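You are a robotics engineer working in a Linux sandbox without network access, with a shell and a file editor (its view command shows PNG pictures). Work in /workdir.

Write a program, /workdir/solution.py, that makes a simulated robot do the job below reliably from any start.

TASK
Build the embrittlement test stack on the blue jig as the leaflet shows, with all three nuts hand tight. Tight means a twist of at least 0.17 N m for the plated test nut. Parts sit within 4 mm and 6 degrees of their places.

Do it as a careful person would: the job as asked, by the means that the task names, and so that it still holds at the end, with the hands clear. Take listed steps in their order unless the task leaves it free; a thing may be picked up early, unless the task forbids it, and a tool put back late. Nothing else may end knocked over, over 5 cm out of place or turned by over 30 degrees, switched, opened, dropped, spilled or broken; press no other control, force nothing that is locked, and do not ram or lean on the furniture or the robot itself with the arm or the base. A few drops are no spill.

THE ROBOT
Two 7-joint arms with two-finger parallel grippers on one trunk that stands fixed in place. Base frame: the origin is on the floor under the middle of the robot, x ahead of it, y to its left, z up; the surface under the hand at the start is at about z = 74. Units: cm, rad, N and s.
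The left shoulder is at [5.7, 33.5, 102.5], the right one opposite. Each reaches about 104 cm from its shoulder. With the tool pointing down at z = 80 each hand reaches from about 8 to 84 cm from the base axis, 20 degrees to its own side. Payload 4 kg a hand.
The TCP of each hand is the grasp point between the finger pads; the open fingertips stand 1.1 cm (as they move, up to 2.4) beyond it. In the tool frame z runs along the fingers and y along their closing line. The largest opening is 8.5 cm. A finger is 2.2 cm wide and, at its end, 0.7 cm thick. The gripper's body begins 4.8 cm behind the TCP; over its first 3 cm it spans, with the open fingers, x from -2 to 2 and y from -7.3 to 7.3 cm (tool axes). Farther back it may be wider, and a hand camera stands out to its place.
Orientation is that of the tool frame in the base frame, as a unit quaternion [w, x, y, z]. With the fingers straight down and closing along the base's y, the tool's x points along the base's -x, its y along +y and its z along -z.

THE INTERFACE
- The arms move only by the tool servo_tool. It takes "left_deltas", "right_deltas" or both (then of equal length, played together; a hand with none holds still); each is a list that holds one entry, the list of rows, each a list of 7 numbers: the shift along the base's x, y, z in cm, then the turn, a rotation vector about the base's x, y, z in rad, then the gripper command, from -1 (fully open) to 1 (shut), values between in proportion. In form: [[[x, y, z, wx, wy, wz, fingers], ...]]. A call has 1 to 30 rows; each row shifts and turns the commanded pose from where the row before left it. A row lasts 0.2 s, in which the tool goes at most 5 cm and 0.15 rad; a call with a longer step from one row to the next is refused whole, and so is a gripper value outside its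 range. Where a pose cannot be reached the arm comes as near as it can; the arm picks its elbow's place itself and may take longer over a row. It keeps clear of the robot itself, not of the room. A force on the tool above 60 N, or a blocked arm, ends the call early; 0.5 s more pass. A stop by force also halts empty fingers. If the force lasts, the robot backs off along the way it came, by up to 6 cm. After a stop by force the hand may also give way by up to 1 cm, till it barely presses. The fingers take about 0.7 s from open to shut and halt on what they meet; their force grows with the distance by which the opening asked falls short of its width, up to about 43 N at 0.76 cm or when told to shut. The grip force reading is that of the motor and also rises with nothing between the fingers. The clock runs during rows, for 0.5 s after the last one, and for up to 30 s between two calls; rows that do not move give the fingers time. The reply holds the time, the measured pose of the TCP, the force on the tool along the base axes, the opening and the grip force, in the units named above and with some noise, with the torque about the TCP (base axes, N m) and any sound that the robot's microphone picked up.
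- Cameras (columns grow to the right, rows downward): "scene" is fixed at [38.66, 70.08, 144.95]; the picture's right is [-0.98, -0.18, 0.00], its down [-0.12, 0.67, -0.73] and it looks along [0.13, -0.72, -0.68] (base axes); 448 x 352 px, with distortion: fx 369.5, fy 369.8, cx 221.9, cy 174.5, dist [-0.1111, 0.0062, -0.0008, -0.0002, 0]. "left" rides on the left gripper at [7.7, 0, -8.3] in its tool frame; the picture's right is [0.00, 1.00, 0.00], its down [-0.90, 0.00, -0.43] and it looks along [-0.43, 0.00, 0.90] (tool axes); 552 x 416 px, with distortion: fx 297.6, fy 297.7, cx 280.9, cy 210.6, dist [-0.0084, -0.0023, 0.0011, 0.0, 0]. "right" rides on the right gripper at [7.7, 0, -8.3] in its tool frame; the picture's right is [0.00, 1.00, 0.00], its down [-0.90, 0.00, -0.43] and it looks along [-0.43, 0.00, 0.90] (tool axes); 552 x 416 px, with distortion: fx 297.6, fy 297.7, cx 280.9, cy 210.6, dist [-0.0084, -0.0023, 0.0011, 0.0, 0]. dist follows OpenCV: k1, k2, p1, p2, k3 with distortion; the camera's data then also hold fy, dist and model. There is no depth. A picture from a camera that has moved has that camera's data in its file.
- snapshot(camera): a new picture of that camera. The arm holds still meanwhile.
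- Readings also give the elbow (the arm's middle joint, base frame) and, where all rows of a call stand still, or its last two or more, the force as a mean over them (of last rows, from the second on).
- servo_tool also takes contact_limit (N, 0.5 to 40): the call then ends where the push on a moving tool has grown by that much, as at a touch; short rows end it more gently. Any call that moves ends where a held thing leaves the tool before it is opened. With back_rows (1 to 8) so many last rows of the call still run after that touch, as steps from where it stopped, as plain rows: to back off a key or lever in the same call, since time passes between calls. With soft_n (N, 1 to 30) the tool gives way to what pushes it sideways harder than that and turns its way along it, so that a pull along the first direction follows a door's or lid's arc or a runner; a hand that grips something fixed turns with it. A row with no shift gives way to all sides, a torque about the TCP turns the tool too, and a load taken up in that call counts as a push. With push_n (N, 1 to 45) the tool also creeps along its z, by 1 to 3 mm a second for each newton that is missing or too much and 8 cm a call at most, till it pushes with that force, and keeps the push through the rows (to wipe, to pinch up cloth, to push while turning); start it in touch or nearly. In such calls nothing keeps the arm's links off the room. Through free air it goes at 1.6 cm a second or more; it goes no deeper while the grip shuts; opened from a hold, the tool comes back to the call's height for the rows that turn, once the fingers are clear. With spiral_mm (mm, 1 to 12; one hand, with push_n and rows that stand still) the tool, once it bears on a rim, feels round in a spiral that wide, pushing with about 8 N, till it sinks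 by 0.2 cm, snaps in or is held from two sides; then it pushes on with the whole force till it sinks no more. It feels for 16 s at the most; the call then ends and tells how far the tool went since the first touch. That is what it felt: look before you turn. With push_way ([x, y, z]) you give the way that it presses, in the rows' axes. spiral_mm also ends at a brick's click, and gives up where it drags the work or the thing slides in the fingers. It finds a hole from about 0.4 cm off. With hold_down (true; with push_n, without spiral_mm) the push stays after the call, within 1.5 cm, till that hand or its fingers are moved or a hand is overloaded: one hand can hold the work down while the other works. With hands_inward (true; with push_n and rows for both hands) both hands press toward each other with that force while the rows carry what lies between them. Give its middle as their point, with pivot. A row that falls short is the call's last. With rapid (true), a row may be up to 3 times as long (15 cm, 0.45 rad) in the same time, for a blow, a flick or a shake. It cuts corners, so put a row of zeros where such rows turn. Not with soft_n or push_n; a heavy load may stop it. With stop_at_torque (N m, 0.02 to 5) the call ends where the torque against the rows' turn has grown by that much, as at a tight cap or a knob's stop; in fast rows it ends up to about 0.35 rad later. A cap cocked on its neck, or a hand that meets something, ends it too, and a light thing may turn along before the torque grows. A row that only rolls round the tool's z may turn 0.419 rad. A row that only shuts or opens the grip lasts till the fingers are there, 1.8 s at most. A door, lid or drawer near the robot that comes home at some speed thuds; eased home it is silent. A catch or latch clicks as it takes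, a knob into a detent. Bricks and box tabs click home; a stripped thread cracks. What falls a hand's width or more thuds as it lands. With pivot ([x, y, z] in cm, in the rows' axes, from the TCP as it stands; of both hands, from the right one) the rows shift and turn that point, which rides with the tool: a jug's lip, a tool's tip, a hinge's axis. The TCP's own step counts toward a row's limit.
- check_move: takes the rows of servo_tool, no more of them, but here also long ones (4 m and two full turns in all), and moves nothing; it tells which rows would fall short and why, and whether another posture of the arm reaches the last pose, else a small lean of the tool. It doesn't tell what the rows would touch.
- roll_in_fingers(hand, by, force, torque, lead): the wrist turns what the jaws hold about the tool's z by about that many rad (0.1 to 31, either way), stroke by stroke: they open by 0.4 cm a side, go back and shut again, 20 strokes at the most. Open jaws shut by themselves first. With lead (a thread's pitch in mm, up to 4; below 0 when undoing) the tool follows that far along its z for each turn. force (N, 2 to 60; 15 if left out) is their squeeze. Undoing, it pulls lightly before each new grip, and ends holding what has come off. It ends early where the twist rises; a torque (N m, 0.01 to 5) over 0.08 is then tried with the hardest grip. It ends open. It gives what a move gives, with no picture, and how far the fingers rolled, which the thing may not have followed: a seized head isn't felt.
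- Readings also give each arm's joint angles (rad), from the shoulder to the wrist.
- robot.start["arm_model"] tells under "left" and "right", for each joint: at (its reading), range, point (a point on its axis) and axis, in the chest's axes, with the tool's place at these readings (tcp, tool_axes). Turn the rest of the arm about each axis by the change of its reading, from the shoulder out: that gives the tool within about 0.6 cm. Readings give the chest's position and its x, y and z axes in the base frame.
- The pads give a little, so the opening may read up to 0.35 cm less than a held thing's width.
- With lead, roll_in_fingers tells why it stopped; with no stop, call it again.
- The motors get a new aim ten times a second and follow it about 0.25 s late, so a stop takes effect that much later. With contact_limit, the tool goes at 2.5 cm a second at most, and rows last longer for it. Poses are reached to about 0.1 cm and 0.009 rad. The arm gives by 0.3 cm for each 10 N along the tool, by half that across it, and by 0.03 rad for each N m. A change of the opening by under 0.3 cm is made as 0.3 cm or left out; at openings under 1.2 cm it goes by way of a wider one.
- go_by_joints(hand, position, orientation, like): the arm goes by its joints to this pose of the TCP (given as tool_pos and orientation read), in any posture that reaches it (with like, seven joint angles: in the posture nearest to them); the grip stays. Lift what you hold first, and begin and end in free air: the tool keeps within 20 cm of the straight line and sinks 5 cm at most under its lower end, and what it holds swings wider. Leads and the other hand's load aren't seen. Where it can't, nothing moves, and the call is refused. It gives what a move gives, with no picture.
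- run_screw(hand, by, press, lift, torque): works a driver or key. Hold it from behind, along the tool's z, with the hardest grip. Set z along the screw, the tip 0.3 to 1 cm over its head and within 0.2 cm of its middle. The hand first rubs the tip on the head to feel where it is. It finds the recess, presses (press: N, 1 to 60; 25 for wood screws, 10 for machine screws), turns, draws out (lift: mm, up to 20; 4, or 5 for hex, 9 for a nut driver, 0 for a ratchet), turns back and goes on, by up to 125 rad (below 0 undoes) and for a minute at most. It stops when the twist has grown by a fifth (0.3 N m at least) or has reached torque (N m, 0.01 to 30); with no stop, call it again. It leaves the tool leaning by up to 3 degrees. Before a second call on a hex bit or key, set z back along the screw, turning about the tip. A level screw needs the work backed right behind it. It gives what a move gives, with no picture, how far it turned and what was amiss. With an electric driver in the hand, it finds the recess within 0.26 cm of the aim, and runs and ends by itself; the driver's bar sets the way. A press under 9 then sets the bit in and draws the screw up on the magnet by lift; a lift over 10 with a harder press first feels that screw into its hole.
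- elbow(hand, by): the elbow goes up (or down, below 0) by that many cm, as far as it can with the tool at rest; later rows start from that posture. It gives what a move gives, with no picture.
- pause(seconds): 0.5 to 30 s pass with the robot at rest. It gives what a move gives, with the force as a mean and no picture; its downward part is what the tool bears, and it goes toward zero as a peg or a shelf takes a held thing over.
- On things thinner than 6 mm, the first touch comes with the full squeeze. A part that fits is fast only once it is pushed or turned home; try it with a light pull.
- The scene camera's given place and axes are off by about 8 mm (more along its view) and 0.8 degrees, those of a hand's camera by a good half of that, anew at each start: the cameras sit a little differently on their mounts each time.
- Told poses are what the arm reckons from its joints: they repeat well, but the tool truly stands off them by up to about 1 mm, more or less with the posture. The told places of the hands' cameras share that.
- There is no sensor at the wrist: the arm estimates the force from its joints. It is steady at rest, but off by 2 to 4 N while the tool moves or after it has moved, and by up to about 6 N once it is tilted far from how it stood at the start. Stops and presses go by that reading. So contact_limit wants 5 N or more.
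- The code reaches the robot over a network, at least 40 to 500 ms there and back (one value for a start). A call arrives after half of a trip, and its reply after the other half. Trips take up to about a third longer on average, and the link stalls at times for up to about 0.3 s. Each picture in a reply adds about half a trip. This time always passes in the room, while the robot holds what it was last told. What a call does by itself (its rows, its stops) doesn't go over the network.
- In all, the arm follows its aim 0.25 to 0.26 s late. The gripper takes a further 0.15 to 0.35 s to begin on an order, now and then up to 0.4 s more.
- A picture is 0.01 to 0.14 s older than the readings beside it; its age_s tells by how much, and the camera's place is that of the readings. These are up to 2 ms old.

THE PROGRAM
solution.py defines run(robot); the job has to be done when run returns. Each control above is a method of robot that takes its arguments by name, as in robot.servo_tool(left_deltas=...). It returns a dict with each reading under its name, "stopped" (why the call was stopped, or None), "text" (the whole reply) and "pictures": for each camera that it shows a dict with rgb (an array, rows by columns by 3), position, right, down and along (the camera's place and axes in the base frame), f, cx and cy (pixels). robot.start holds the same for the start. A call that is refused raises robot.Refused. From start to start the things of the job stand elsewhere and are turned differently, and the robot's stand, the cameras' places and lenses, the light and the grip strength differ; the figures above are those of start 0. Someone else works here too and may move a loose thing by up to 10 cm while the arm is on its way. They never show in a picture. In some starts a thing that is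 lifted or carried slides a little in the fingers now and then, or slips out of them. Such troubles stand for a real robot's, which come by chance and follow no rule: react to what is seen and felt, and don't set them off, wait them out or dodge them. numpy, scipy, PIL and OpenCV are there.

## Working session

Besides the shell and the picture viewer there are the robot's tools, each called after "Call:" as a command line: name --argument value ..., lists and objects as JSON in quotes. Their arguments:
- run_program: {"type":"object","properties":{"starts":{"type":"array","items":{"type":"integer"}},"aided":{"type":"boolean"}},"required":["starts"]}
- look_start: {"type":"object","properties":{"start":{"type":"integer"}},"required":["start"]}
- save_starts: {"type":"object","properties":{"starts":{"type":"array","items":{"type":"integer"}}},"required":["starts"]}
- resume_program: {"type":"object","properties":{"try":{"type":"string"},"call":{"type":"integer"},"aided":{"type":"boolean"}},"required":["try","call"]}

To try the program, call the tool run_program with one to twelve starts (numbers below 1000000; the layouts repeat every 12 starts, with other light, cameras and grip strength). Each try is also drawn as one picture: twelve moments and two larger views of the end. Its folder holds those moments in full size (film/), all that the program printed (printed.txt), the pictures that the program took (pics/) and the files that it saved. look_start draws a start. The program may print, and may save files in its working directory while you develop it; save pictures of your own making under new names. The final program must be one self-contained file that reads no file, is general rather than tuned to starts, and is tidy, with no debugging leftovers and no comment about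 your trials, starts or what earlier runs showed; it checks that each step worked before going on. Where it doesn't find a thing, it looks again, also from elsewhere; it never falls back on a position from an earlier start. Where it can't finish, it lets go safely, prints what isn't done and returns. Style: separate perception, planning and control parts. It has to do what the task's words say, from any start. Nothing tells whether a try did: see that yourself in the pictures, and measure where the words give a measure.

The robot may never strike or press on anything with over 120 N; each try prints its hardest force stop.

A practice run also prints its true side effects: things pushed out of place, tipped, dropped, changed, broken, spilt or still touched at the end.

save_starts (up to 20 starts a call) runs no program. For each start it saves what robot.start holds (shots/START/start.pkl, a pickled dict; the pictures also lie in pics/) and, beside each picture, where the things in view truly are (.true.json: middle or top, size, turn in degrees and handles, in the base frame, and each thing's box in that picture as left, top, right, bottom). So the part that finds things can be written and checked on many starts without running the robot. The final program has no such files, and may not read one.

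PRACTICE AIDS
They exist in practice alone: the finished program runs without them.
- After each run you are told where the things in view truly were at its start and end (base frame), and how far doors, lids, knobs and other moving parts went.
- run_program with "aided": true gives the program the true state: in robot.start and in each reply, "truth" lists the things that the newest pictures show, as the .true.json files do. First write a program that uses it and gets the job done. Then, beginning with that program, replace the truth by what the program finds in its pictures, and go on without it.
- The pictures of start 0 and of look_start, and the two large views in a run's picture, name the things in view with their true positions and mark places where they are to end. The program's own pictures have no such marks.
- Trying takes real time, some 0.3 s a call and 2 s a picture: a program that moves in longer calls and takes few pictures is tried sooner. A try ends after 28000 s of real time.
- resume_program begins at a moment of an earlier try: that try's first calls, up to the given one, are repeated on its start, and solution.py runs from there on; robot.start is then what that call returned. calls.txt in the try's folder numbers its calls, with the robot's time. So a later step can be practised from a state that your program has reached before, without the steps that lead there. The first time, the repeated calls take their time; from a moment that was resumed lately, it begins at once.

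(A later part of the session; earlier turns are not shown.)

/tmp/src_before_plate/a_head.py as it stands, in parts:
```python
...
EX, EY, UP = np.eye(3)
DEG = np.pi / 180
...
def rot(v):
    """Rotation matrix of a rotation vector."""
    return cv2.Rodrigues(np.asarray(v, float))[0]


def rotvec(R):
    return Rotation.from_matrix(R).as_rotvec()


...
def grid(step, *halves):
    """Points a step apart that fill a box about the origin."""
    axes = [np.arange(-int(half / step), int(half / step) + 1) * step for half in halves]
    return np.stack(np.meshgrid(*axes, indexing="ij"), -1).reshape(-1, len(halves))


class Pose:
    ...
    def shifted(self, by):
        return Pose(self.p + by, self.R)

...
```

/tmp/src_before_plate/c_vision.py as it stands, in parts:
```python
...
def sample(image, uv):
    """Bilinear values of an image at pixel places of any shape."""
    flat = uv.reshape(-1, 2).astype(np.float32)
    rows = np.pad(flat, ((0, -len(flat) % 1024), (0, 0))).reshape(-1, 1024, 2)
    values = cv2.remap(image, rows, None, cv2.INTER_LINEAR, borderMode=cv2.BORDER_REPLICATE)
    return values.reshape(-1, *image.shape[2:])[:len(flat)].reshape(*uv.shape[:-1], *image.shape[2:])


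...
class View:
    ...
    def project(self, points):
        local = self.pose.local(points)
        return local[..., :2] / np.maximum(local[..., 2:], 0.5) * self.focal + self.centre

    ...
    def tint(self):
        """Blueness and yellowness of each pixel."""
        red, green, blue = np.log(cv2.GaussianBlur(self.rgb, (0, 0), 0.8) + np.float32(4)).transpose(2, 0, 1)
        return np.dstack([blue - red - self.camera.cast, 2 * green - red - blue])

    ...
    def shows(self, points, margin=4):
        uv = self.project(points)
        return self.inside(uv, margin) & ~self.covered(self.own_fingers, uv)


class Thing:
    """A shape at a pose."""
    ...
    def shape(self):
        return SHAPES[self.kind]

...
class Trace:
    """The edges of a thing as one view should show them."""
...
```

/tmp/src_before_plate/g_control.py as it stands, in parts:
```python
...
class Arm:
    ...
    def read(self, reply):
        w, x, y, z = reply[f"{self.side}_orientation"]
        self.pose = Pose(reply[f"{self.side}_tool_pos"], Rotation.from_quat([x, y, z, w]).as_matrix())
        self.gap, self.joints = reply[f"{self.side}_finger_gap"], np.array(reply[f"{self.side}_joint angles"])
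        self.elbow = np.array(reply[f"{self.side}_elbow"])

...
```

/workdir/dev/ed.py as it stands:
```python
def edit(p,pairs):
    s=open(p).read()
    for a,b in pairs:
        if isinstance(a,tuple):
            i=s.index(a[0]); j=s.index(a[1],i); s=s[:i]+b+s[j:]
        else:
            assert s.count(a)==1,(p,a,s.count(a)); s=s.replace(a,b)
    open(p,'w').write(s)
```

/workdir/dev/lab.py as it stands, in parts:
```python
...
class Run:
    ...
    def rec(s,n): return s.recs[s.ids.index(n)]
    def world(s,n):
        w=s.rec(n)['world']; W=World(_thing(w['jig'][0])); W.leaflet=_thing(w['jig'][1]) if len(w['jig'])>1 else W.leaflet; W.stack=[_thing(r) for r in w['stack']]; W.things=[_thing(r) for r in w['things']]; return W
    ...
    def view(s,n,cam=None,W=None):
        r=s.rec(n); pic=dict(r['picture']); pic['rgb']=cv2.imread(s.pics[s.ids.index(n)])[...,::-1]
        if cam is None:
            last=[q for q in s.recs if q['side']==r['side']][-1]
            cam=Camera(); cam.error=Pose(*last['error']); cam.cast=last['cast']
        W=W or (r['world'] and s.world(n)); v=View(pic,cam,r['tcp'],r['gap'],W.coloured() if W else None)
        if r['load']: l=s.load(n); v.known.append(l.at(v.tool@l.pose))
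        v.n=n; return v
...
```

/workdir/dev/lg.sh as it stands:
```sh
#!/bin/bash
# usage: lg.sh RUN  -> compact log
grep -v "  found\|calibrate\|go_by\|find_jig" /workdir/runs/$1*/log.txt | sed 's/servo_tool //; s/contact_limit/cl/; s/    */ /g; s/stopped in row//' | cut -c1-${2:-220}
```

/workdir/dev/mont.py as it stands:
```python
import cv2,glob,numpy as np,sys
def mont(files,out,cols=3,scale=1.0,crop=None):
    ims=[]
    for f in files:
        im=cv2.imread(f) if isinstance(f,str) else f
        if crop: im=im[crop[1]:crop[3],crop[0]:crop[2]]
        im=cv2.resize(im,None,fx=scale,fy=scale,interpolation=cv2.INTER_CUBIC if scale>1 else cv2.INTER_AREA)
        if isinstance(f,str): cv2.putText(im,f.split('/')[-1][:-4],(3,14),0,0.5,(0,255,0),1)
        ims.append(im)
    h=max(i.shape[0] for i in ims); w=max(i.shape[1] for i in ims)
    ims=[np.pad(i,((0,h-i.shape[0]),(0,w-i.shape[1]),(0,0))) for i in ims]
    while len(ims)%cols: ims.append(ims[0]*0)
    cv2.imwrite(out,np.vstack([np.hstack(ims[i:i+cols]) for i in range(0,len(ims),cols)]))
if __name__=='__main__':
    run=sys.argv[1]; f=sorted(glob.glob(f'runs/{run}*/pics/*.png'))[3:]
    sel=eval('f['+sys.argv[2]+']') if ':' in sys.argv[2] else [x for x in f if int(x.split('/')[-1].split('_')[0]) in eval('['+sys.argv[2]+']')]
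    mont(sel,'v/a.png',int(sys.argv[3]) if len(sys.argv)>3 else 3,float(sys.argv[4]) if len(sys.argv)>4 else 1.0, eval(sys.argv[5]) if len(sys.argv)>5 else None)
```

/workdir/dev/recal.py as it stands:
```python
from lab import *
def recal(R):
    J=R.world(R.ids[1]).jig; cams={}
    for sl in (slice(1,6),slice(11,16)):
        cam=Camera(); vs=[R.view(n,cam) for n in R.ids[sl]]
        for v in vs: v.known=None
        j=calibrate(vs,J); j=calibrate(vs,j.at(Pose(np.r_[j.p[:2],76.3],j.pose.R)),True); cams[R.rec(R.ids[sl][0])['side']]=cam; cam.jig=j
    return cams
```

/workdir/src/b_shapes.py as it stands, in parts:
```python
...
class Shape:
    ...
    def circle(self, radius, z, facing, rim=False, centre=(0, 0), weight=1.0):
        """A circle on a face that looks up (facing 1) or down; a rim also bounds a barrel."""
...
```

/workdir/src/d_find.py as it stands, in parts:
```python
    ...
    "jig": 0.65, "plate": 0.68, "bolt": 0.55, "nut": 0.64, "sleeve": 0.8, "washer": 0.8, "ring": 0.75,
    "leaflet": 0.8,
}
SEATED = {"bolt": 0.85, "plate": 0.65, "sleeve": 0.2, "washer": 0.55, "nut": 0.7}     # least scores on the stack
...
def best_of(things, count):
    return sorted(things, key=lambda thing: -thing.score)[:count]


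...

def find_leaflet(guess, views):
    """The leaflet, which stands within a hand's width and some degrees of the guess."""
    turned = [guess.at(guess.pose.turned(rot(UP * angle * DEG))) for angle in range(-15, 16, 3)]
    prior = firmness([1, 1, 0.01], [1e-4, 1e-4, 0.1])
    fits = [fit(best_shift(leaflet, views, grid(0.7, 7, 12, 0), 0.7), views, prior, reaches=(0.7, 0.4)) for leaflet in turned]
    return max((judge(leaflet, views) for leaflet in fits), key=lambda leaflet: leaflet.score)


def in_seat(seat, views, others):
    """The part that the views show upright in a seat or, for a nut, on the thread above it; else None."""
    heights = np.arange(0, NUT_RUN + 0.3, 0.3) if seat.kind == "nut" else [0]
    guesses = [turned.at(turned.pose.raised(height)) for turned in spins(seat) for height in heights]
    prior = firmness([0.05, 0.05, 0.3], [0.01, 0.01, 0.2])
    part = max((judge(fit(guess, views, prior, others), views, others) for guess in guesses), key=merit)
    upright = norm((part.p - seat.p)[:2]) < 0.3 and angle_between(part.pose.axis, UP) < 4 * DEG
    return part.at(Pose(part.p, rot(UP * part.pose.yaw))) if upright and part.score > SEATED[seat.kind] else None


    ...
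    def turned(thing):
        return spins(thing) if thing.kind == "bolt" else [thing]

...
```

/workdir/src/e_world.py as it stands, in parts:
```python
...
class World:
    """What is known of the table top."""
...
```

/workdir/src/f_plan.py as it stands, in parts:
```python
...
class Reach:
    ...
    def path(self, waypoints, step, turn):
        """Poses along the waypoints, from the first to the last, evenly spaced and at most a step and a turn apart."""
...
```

View /workdir/runs/018_start8/film.png

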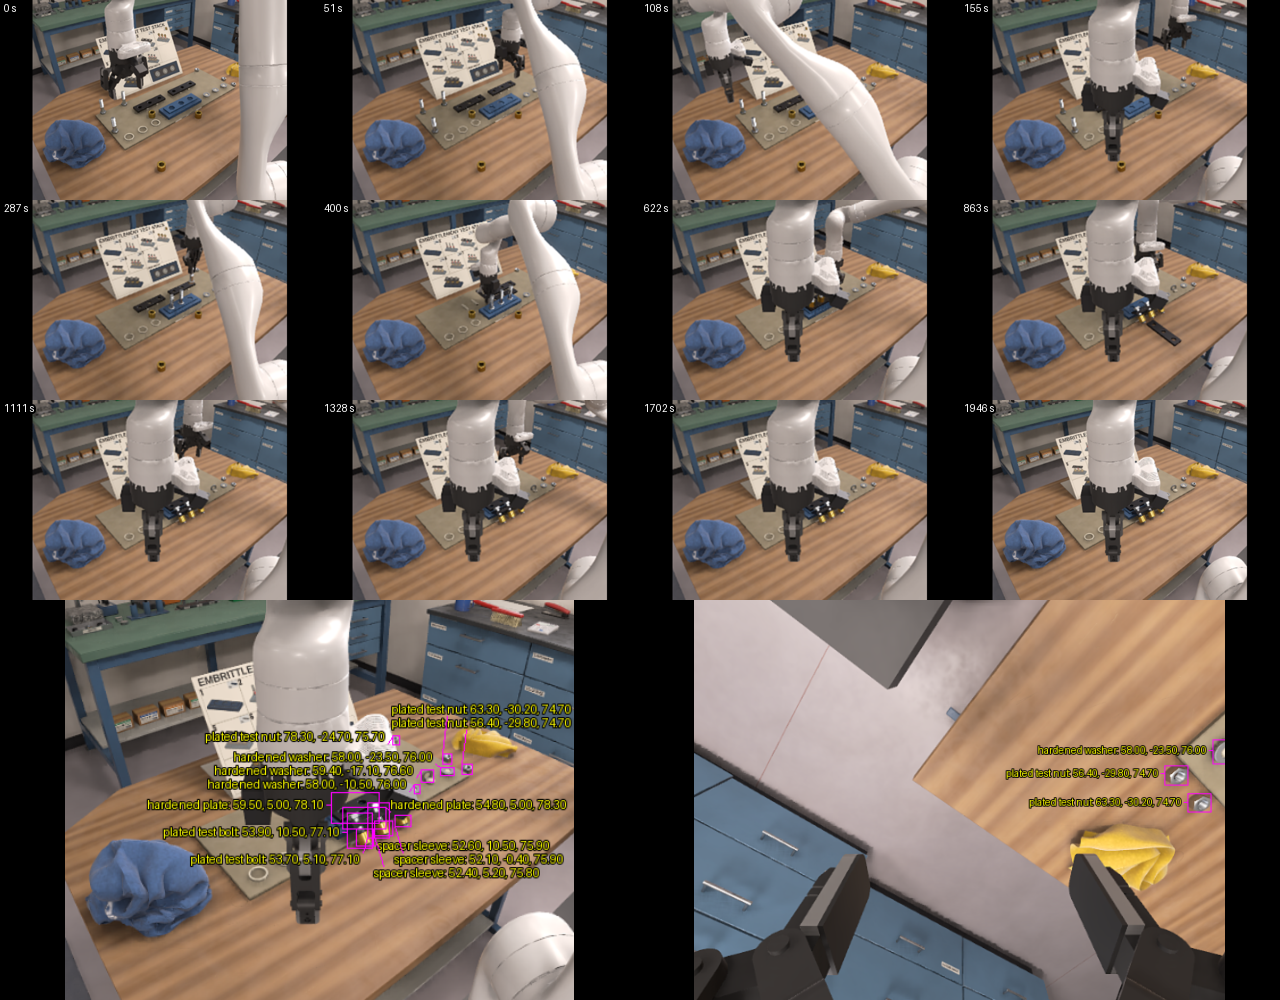

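```bash
cd /workdir && dev/lg.sh 018_start1/ 200 2>/dev/null | head -0; grep -v "  found\|calibrate" runs/018_start1/log.txt | awk '/^\[362/{f=1} f' | head -26 | sed 's/servo_tool //; s/contact_limit/cl/; s/    */ /g' | cut -c1-200; grep "^\[1[78][0-9] " runs/018_start1/log.txt | cut -c1-160
```

```text
[362  688  804] examine [65.16 -6.82 76.37] ('plate',) [360, 362] ['plate[65.16 -6.76 76.4 ] t28 y87 s1.06 e28.3 err[ 0.06 -0.06 -0.  ] tilt 151 yaw -93.0']
[362  688  804] NO GRASP plate[65.16 -6.76 76.4 ] t28 y87 s1.06 e28.3
[365  698  812] {'cl': 8.0} [65.09, -16.43, 77.77] gap 0.0 F [-0.4, 0.1, 2.1]  
[366  701  818] {'cl': 14.0} [65.09, -13.87, 77.81] gap 0.0 F [-2.0, -0.4, -1.2] stopped in row 10 (right hand): TOUCH 
[368  704  820] SHOVE True plate[65.14 -4.7  76.4 ] t28 y87 s1.06 e28.3 err[0.14 0.4  0.9 ] tilt 180 yaw -90.0
[372  712  827] examine [65.14 -4.7  76.4 ] ('plate',) [370, 372] ['plate[65.07 -5.16 75.52] t0 y90 s1.12 e27.7 err[ 0.07 -0.06  0.02] tilt 180 yaw -90.0']
[372  712  828] NO GRASP plate[65.07 -5.16 75.52] t0 y90 s1.12 e27.7
[375  732  851] {'cl': 8.0} [64.99, -14.79, 77.74] gap 0.0 F [-2.2, -0.6, -1.6]  
[376  735  856] {'cl': 14.0} [65.06, -12.51, 77.84] gap 0.0 F [-0.3, -0.4, 0.6] stopped in row 9 (right hand): TOUCH 
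[378  738  858] SHOVE True plate[65.09 -3.41 75.52] t0 y90 s1.12 e27.7 err[-0.01  0.39  0.02] tilt 180 yaw -90.0
[382  743  863] examine [65.09 -3.41 75.52] ('plate',) [380, 382] ['plate[65.11 -3.75 75.51] t0 y89 s1.00 e19.2 err[0.01 0.05 0.01] tilt 180 yaw -90.0']
[382  743  864] NO GRASP plate[65.11 -3.75 75.51] t0 y89 s1.00 e19.2
[385  761  885] {'cl': 8.0} [65.02, -13.37, 77.73] gap 0.0 F [-1.1, 0.7, -0.6]  
[386  764  890] {'cl': 14.0} [65.08, -11.34, 77.83] gap 0.0 F [-1.3, -0.6, 0.5] stopped in row 9 (right hand): TOUCH 
[388  766  893] SHOVE True plate[65.12 -2.24 75.51] t0 y89 s1.00 e19.2 err[0.02 0.36 0.01] tilt 180 yaw -90.0
[392  775  900] examine [65.12 -2.24 75.51] ('plate',) [390, 392] ['plate[65.1  -2.56 75.5 ] t0 y89 s1.00 e19.2 err[0. 0.04 0.  ] tilt 180 yaw -90.0']
[392  775  901] NO GRASP plate[65.1  -2.56 75.5 ] t0 y89 s1.00 e19.2
[395  794  923] {'cl': 8.0} [65.07, -12.24, 77.75] gap 0.0 F [-1.3, -0.8, 0.8]  
[396  800  941] {'cl': 14.0} [65.15, -2.03, 77.84] gap 0.0 F [-0.9, -5.0, 2.1]  
[397  802  947] {'cl': 14.0} [65.23, 0.1, 77.86] gap 0.0 F [-0.7, -3.8, 1.1]  
[399  805  952] SHOVE True plate[65.26  9.21 75.5 ] t0 y89 s1.00 e19.2 err[0.16 0.71 0.  ] tilt 180 yaw -91.0
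[404  817  963] examine [65.26  9.21 75.5 ] ('plate',) [402, 404] ['plate[65.18  8.41 75.55] t0 y89 s0.92 e21.6 err[ 0.08 -0.09  0.05] tilt 180 yaw -91.0']
[405  817  965] grasp left plate[65.18  8.41 75.55] t0 y89 s0.92 e21.6 tcp [65.21 10.61 77.4 ] lean 0 spin 110 open 5.8 w 4.0 slack 9.6 seat cost 2.7
[409  824  969] {'cl': 8.0} [65.27, 10.65, 77.39] gap 5.85 F [-0.3, 1.2, 1.1]  
[411  827  975] picked gap 4.0 load [ 2.2  -0. 1.86] err[ 0.04 -0.09  0.09] tilt 180 yaw -91.0
[414  830  980] in_hand 414 d [ 0.01  0.01 -0.02] rot [-0. -0.85 -0.04] s1.06 err[-0.02 -0.14  0.03] tilt 180 yaw -90.0
[172  327  415] LANDED [([65.0, 0.4, 76.3], 27, -90.0), ([69.5, -15.0, 76.3], 0, -90.0)] jig [59.54 -5.08 76.34]
[172  327  415] MISHAP present INJECTED drop of plate
[172  327  415] recover
[176  335  421] in_seat [174, 176] None err[-5.46 -5.48  1.99] tilt 27 yaw -90.0
[180  345  431] find_fallen plate [178, 180] ['plate[ 69.59 -15.16  76.33] t0 y90 s1.04 e21.3', 'plate[65.01 -5.32 76.53] t27 y90 s0.80 e15.7', 'plate[ 86.88 -1
[180  345  431] examine [61.25 -3.44 75.54] ('plate', 25) [178, 180] ['plate[ 69.59 -15.16  76.33] t0 y90 s1.04 e21.3 err[ 0.09 -0.16  0.03] tilt 0 yaw -90.0', 
[185  360  450] find_fallen plate [182, 185] ['plate[65.02  0.38 76.53] t26 y90 s0.98 e20.9', 'plate[ 69.6  -15.14  76.34] t0 y90 s0.82 e13.2', 'plate[ 86.88 -1
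[185  360  450] examine [61.25 -3.44 75.54] ('plate', 31) [182, 185] ['plate[ 69.6  -15.14  76.34] t0 y90 s0.82 e13.2 err[ 0.1  -0.14  0.04] tilt 0 yaw -90.0', 
[185  360  450] inspected ['bolt[59.56  0.42 80.54] t0 y-89 s1.16 e10.0', 'bolt[ 59.52 -10.58  80.54] t0 y-88 s1.07 e7.7', 'bolt[59.54 -5.08 80.54] t0 y-92 s1.1
[189  375  459] examine [65.02  0.38 76.53] ('plate',) [187, 189] ['plate[65.02  0.36 76.48] t26 y89 s0.97 e24.6 err[ 0.02 -0.04  0.18] tilt 27 yaw -90.0']
[189  375  459] NO GRASP plate[65.02  0.36 76.48] t26 y89 s0.97 e24.6
```

```bash
cd /workdir && grep -h "^\[18[05] " runs/018_start1/log.txt | grep find_fallen; grep -h "leaflet" runs/018_start*/log.txt; grep -h "find_fallen\|  found" runs/018*/log.txt runs/015*/log.txt | grep -o "[a-z]*\[ *\(8[2-9]\|9[0-9]\)\.[0-9]* [^]]*\] t[0-9]* y[-0-9]* s[0-9.]* e[0-9.]*" | sort | uniq -c | sort -rn | head -20
```

```text
[180  345  431] find_fallen plate [178, 180] ['plate[ 69.59 -15.16  76.33] t0 y90 s1.04 e21.3', 'plate[65.01 -5.32 76.53] t27 y90 s0.80 e15.7', 'plate[ 86.88 -14.51  74.54] t0 y96 s0.67 e6.3']
[185  360  450] find_fallen plate [182, 185] ['plate[65.02  0.38 76.53] t26 y90 s0.98 e20.9', 'plate[ 69.6  -15.14  76.34] t0 y90 s0.82 e13.2', 'plate[ 86.88 -14.51  74.54] t0 y96 s0.67 e6.3']
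[54  102   86] leaflet [ 1.05 10.87  0.  ] [0.   0.   6.72] 0.8415712839680247
[54  104   86] leaflet [2.94 0.42 0.01] [-0.    0.    2.91] 0.9303565090950252
[54  100   83] leaflet [ 1.2   7.12 -0.  ] [ 0.   -0.   -3.55] 0.5289332048690268
[53  114   89] leaflet [ 2.79 -4.62  0.  ] [0.   0.   2.65] 1.0766553783767097
[53  130  103] leaflet [ 2.89 -4.77  0.  ] [ 0.    0.   -0.87] 0.5554421768368273
[75  160  132] leaflet [ 1.2  -2.13  0.01] [ 0.    0.   -1.82] 1.1658881504015377
      4 plate[ 86.88 -14.51  74.54] t0 y96 s0.67 e6.3
      1 plate[85.31 17.35 74.47] t0 y88 s0.62 e4.7
      1 nut[ 91.4  -18.44  75.3 ] t22 y148 s0.96 e8.4
      1 nut[ 86.72 -21.73  75.54] t30 y138 s0.61 e2.1
      1 bolt[ 92.   -24.41  75.  ] t93 y-42 s1.00 e3.4
```

```bash
cd /workdir/dev && cat t25.py; cat > p5.py <<'EOF'
from lab import *
ims=[]
for name in ('018_start6','018_start1/','018_start16'):
    r=Run(name.rstrip('/')); first=[i for i in r.ids if r.rec(i)['world'] and r.rec(i)['world']['things']][0]; W=r.world(first)
    vs=[r.view(n) for n in r.ids if n<first-1][1:]
    vs=sorted(vs,key=lambda v:-Trace(v,W.leaflet).share)[:4]
    print(name,[(v.n,round(Trace(v,W.leaflet).share,2)) for v in vs])
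    for v in vs:
        im=v.rgb[...,::-1].copy()
        for u in Trace(v,W.leaflet).uv: cv2.circle(im,tuple(int(x) for x in u),2,(0,0,255),-1)
        ims.append(im)
mont(ims,'/workdir/v/a.png',4,0.75)
EOF
python3 p5.py
```

```text
from lab import *
import time
from recal import recal
ims=[]
for name in sorted(os.path.basename(p) for p in glob.glob('/workdir/runs/01[123]_*')):
    R=Run(name); cams=recal(R); W=R.world(R.ids[min(21,len(R.ids)-1)])
    vs=[R.view(n,cams[R.rec(n)['side']],W) for n in R.ids[1:21]]
    g=Thing('leaflet',W.board.pose@Pose([0,15.5+7.5,-0.5+13.2],rot(UP*np.pi/2)@rot(EX*np.pi/2)))
    t0=time.time(); L=find_leaflet(g,vs); dt=time.time()-t0
    trs=[Trace(v,L) for v in vs]; sc=sum(t.weights@t.agreement(t.view.edge_field,t.uv) for t in trs if len(t.uv))/sum(t.weights.sum() for t in trs)
    print(name,L.p-g.p,rotvec(L.pose.R@g.pose.R.T)/DEG,'%.2f %.2f %.1fs'%(L.score,sc,dt))
    ims+=[draw(vs[i],[L],1) for i in (6,)]
mont(ims,'/workdir/v/a.png',5)
018_start6 [(47, np.float64(0.34)), (6, np.float64(0.2)), (22, np.float64(0.19)), (31, np.float64(0.19))]
018_start1/ [(22, np.float64(0.35)), (24, np.float64(0.25)), (32, np.float64(0.19)), (6, np.float64(0.17))]
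018_start16 [(22, np.float64(0.37)), (24, np.float64(0.23)), (20, np.float64(0.23)), (6, np.float64(0.22))]
```

View /workdir/v/a.png

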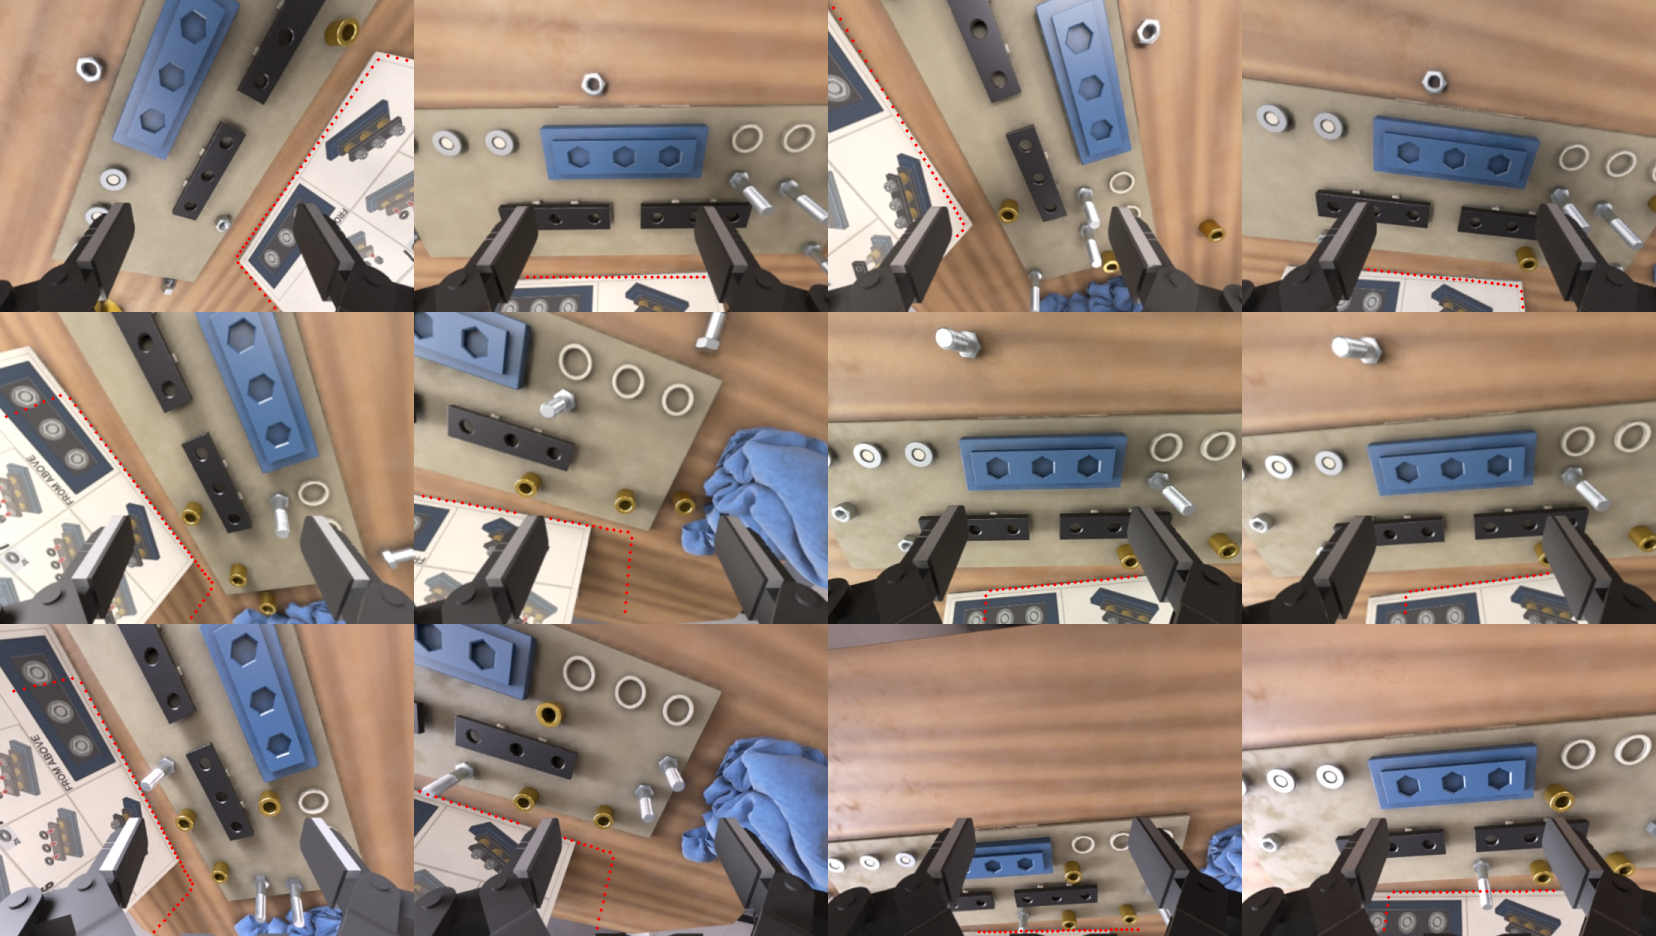

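```bash
cd /workdir && python3 - <<'EOF'
exec(open('dev/ed.py').read())
edit('src/d_find.py',[
(('def find_leaflet','def in_seat'),'''def find_leaflet(leaflet, views):
    """The leaflet, within a hand's width and some degrees of a guess: its rim is paler than what is around it."""
    paleness = [np.log(cv2.GaussianBlur(view.rgb[..., 2], (0, 0), 2) + np.float32(8)) for view in views]
    rim = leaflet.shape.edges[:, :3]
    for step, far, turns in ((0.9, 10, range(-15, 16, 3)), (0.3, 1.3, range(-3, 4))):
        shifts, options = grid(step, 0.7 * far, far, 0), []
        margin = rim * (step + 0.2) / [15, 15, 21]
        for pose in (leaflet.pose.turned(rot(UP * turn * DEG)) for turn in turns):
            inner, outer = (pose(rim + side * margin) + shifts[:, None] for side in (-1, 1))
            contrast = np.zeros(len(shifts))
            for view, pale in zip(views, paleness):
                if view.shows(pose(rim), -40).any():
                    shown = view.shows(outer.reshape(-1, 3)) & view.shows(inner.reshape(-1, 3))
                    rise = sample(pale, view.project(inner)) - sample(pale, view.project(outer))
                    contrast += np.sum(np.tanh(2 * rise) * shown.reshape(rise.shape), 1)
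            options.append(Thing("leaflet", pose.shifted(shifts[contrast.argmax()]), contrast.max()))
        leaflet, = best_of(options, 1)
    return leaflet


'''),
('''    "leaflet": 0.8,
''',''),
])
EOF
cd dev; cat > t25.py <<'EOF'
from lab import *
import time
ims=[]
names=sorted((os.path.basename(p) for p in glob.glob('/workdir/runs/01[358]_*')),key=lambda n:int(n.split('start')[1])%12)
for name in names:
    r=Run(name); first=[i for i in r.ids if r.rec(i)['world'] and r.rec(i)['world']['things']]
    if not first: continue
    W=r.world(first[0]); vs=[r.view(n) for n in r.ids if n<first[0]-1][1:]
    g=World(W.jig).leaflet
    t0=time.time(); L=find_leaflet(g,vs); dt=time.time()-t0
    print(name,L.p-g.p,rotvec(L.pose.R@g.pose.R.T)/DEG,'%.0f %.1fs'%(L.score,dt),flush=True)
    v=max(vs,key=lambda v:Trace(v,L).share); im=v.rgb[...,::-1].copy()
    for u in Trace(v,L).uv: cv2.circle(im,tuple(int(x) for x in u),3,(0,0,255),-1)
    ims.append(im)
mont(ims,'/workdir/v/a.png',6,0.5)
EOF
python3 t25.py
```

```text
013_start12 [-0.3  3.   0. ] [ 0. -0. -3.] 178 1.2s
015_start24 [-0.3  3.   0. ] [-0. -0. -3.] 253 1.2s
015_start25 [1.5 3.6 0. ] [0. 0. 6.] 212 1.3s
018_start1 [1.8 3.6 0. ] [-0.  0.  6.] 206 1.2s
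013_start14 [0.  1.2 0. ] [0. 0. 4.] 285 1.3s
013_start15 [0.6 5.4 0. ] [-0.  0.  6.] 212 1.2s
018_start16 [-7.2 -9.3  0. ] [ 0. -0. 17.] 124 1.2s
013_start17 [ 1.8 -2.1  0. ] [ 0. -0. -5.] 195 1.3s
018_start18 [ 2.7 -4.5  0. ] [-0.  0.  2.] 176 1.3s
015_start30 [ 2.7 -4.5  0. ] [-0. -0.  3.] 183 1.3s
018_start6 [ 2.7 -4.5  0. ] [ 0. -0.  3.] 199 1.2s
013_start19 [-0.3 -4.5  0. ] [0. 0. 2.] 262 1.2s
015_start20 [ 1.2 -2.1  0. ] [-0.  0. -2.] 204 1.2s
018_start8 [ 0.9 -2.1  0. ] [-0. -0. -2.] 364 1.8s
015_start33 [-0.3 -5.1  0. ] [0. 0. 0.] 223 1.2s
013_start22 [ 2.7 -0.3  0. ] [ 0. -0. -2.] 196 1.2s
015_start23 [2.7 0.3 0. ] [-0. -0.  3.] 181 1.1s
018_start11 [3.  0.6 0. ] [ 0. -0.  2.] 172 1.2s
```

View /workdir/v/a.png

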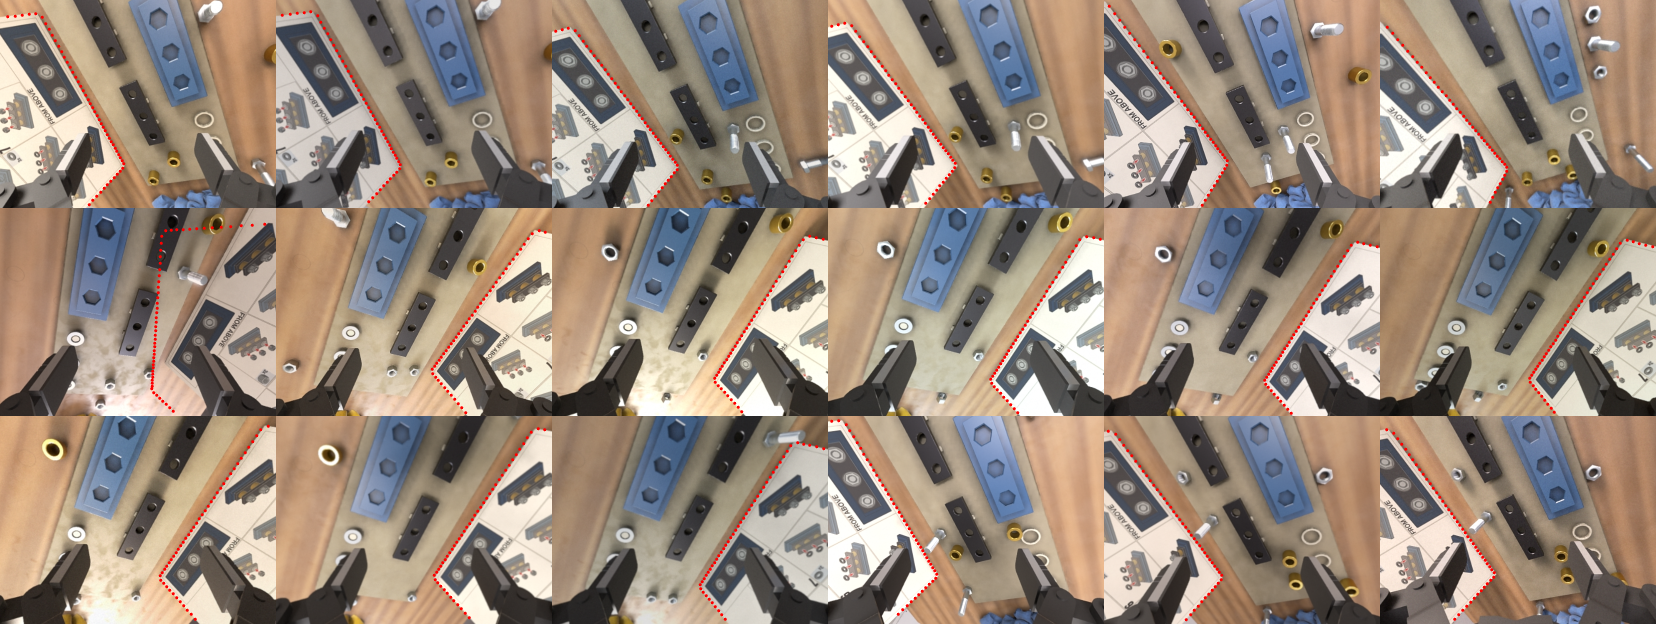

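```bash
cd /workdir && python3 - <<'EOF'
exec(open('dev/ed.py').read())
edit('src/d_find.py',[
(('def find_leaflet','def in_seat'),'''def find_leaflet(leaflet, views):
    """The leaflet, within a hand's width and some degrees of a guess: its rim is less red than the table."""
    rim = leaflet.shape.edges[:, :3]
    hues = [np.minimum(view.tint[..., 0], 0) for view in views]
    for step, far, turns in ((0.9, 10, range(-12, 13, 3)), (0.3, 1.6, range(-3, 4))):
        shifts, options = grid(step, 0.6 * far, far, 0), []
        margin = rim * (step + 0.2) / [15, 15, 21]
        for pose in (leaflet.pose.turned(rot(UP * turn * DEG)) for turn in turns):
            inner, outer = (pose(rim + side * margin) + shifts[:, None] for side in (-1, 1))
            contrast = np.zeros(len(shifts))
            for view, hue in zip(views, hues):
                rise = sample(hue, view.project(inner)) - sample(hue, view.project(outer))
                shown = view.shows(outer.reshape(-1, 3)) & view.shows(inner.reshape(-1, 3))
                contrast += np.sum(np.tanh(3 * rise) * shown.reshape(rise.shape), 1)
            options.append(Thing("leaflet", pose.shifted(shifts[contrast.argmax()]), contrast.max()))
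        leaflet, = best_of(options, 1)
    return leaflet


'''),
])
EOF
cd dev; python3 t25.py
```

```text
013_start12 [-0.6  3.   0. ] [ 0. -0. -2.] 188 1.1s
015_start24 [-0.6  3.3  0. ] [-0. -0. -3.] 233 1.1s
015_start25 [1.5 3.6 0. ] [0. 0. 6.] 201 1.1s
018_start1 [1.5 3.6 0. ] [0. 0. 7.] 201 1.1s
013_start14 [-0.3  1.2  0. ] [0. 0. 4.] 271 1.2s
013_start15 [0.6 5.4 0. ] [-0.  0.  6.] 201 1.2s
018_start16 [ 0.3 -0.3  0. ] [ 0.  0. -3.] 166 1.1s
013_start17 [ 1.5 -2.1  0. ] [-0.  0. -5.] 198 1.2s
018_start18 [ 2.4 -4.5  0. ] [-0.  0.  3.] 184 1.2s
015_start30 [ 2.4 -4.5  0. ] [-0. -0.  3.] 182 1.2s
018_start6 [ 2.4 -4.8  0. ] [ 0. -0.  3.] 196 1.2s
013_start19 [-0.6 -4.2  0. ] [0. 0. 2.] 267 1.3s
015_start20 [ 0.9 -2.1  0. ] [-0.  0. -2.] 220 1.2s
018_start8 [ 0.6 -2.4  0. ] [-0. -0. -2.] 350 1.8s
015_start33 [-0.6 -5.4  0. ] [0. 0. 0.] 238 1.2s
013_start22 [ 2.4 -0.3  0. ] [ 0. -0. -2.] 188 1.2s
015_start23 [2.7 0.3 0. ] [-0. -0.  3.] 172 1.1s
018_start11 [2.7 0.9 0. ] [0. 0. 3.] 177 1.1s
```

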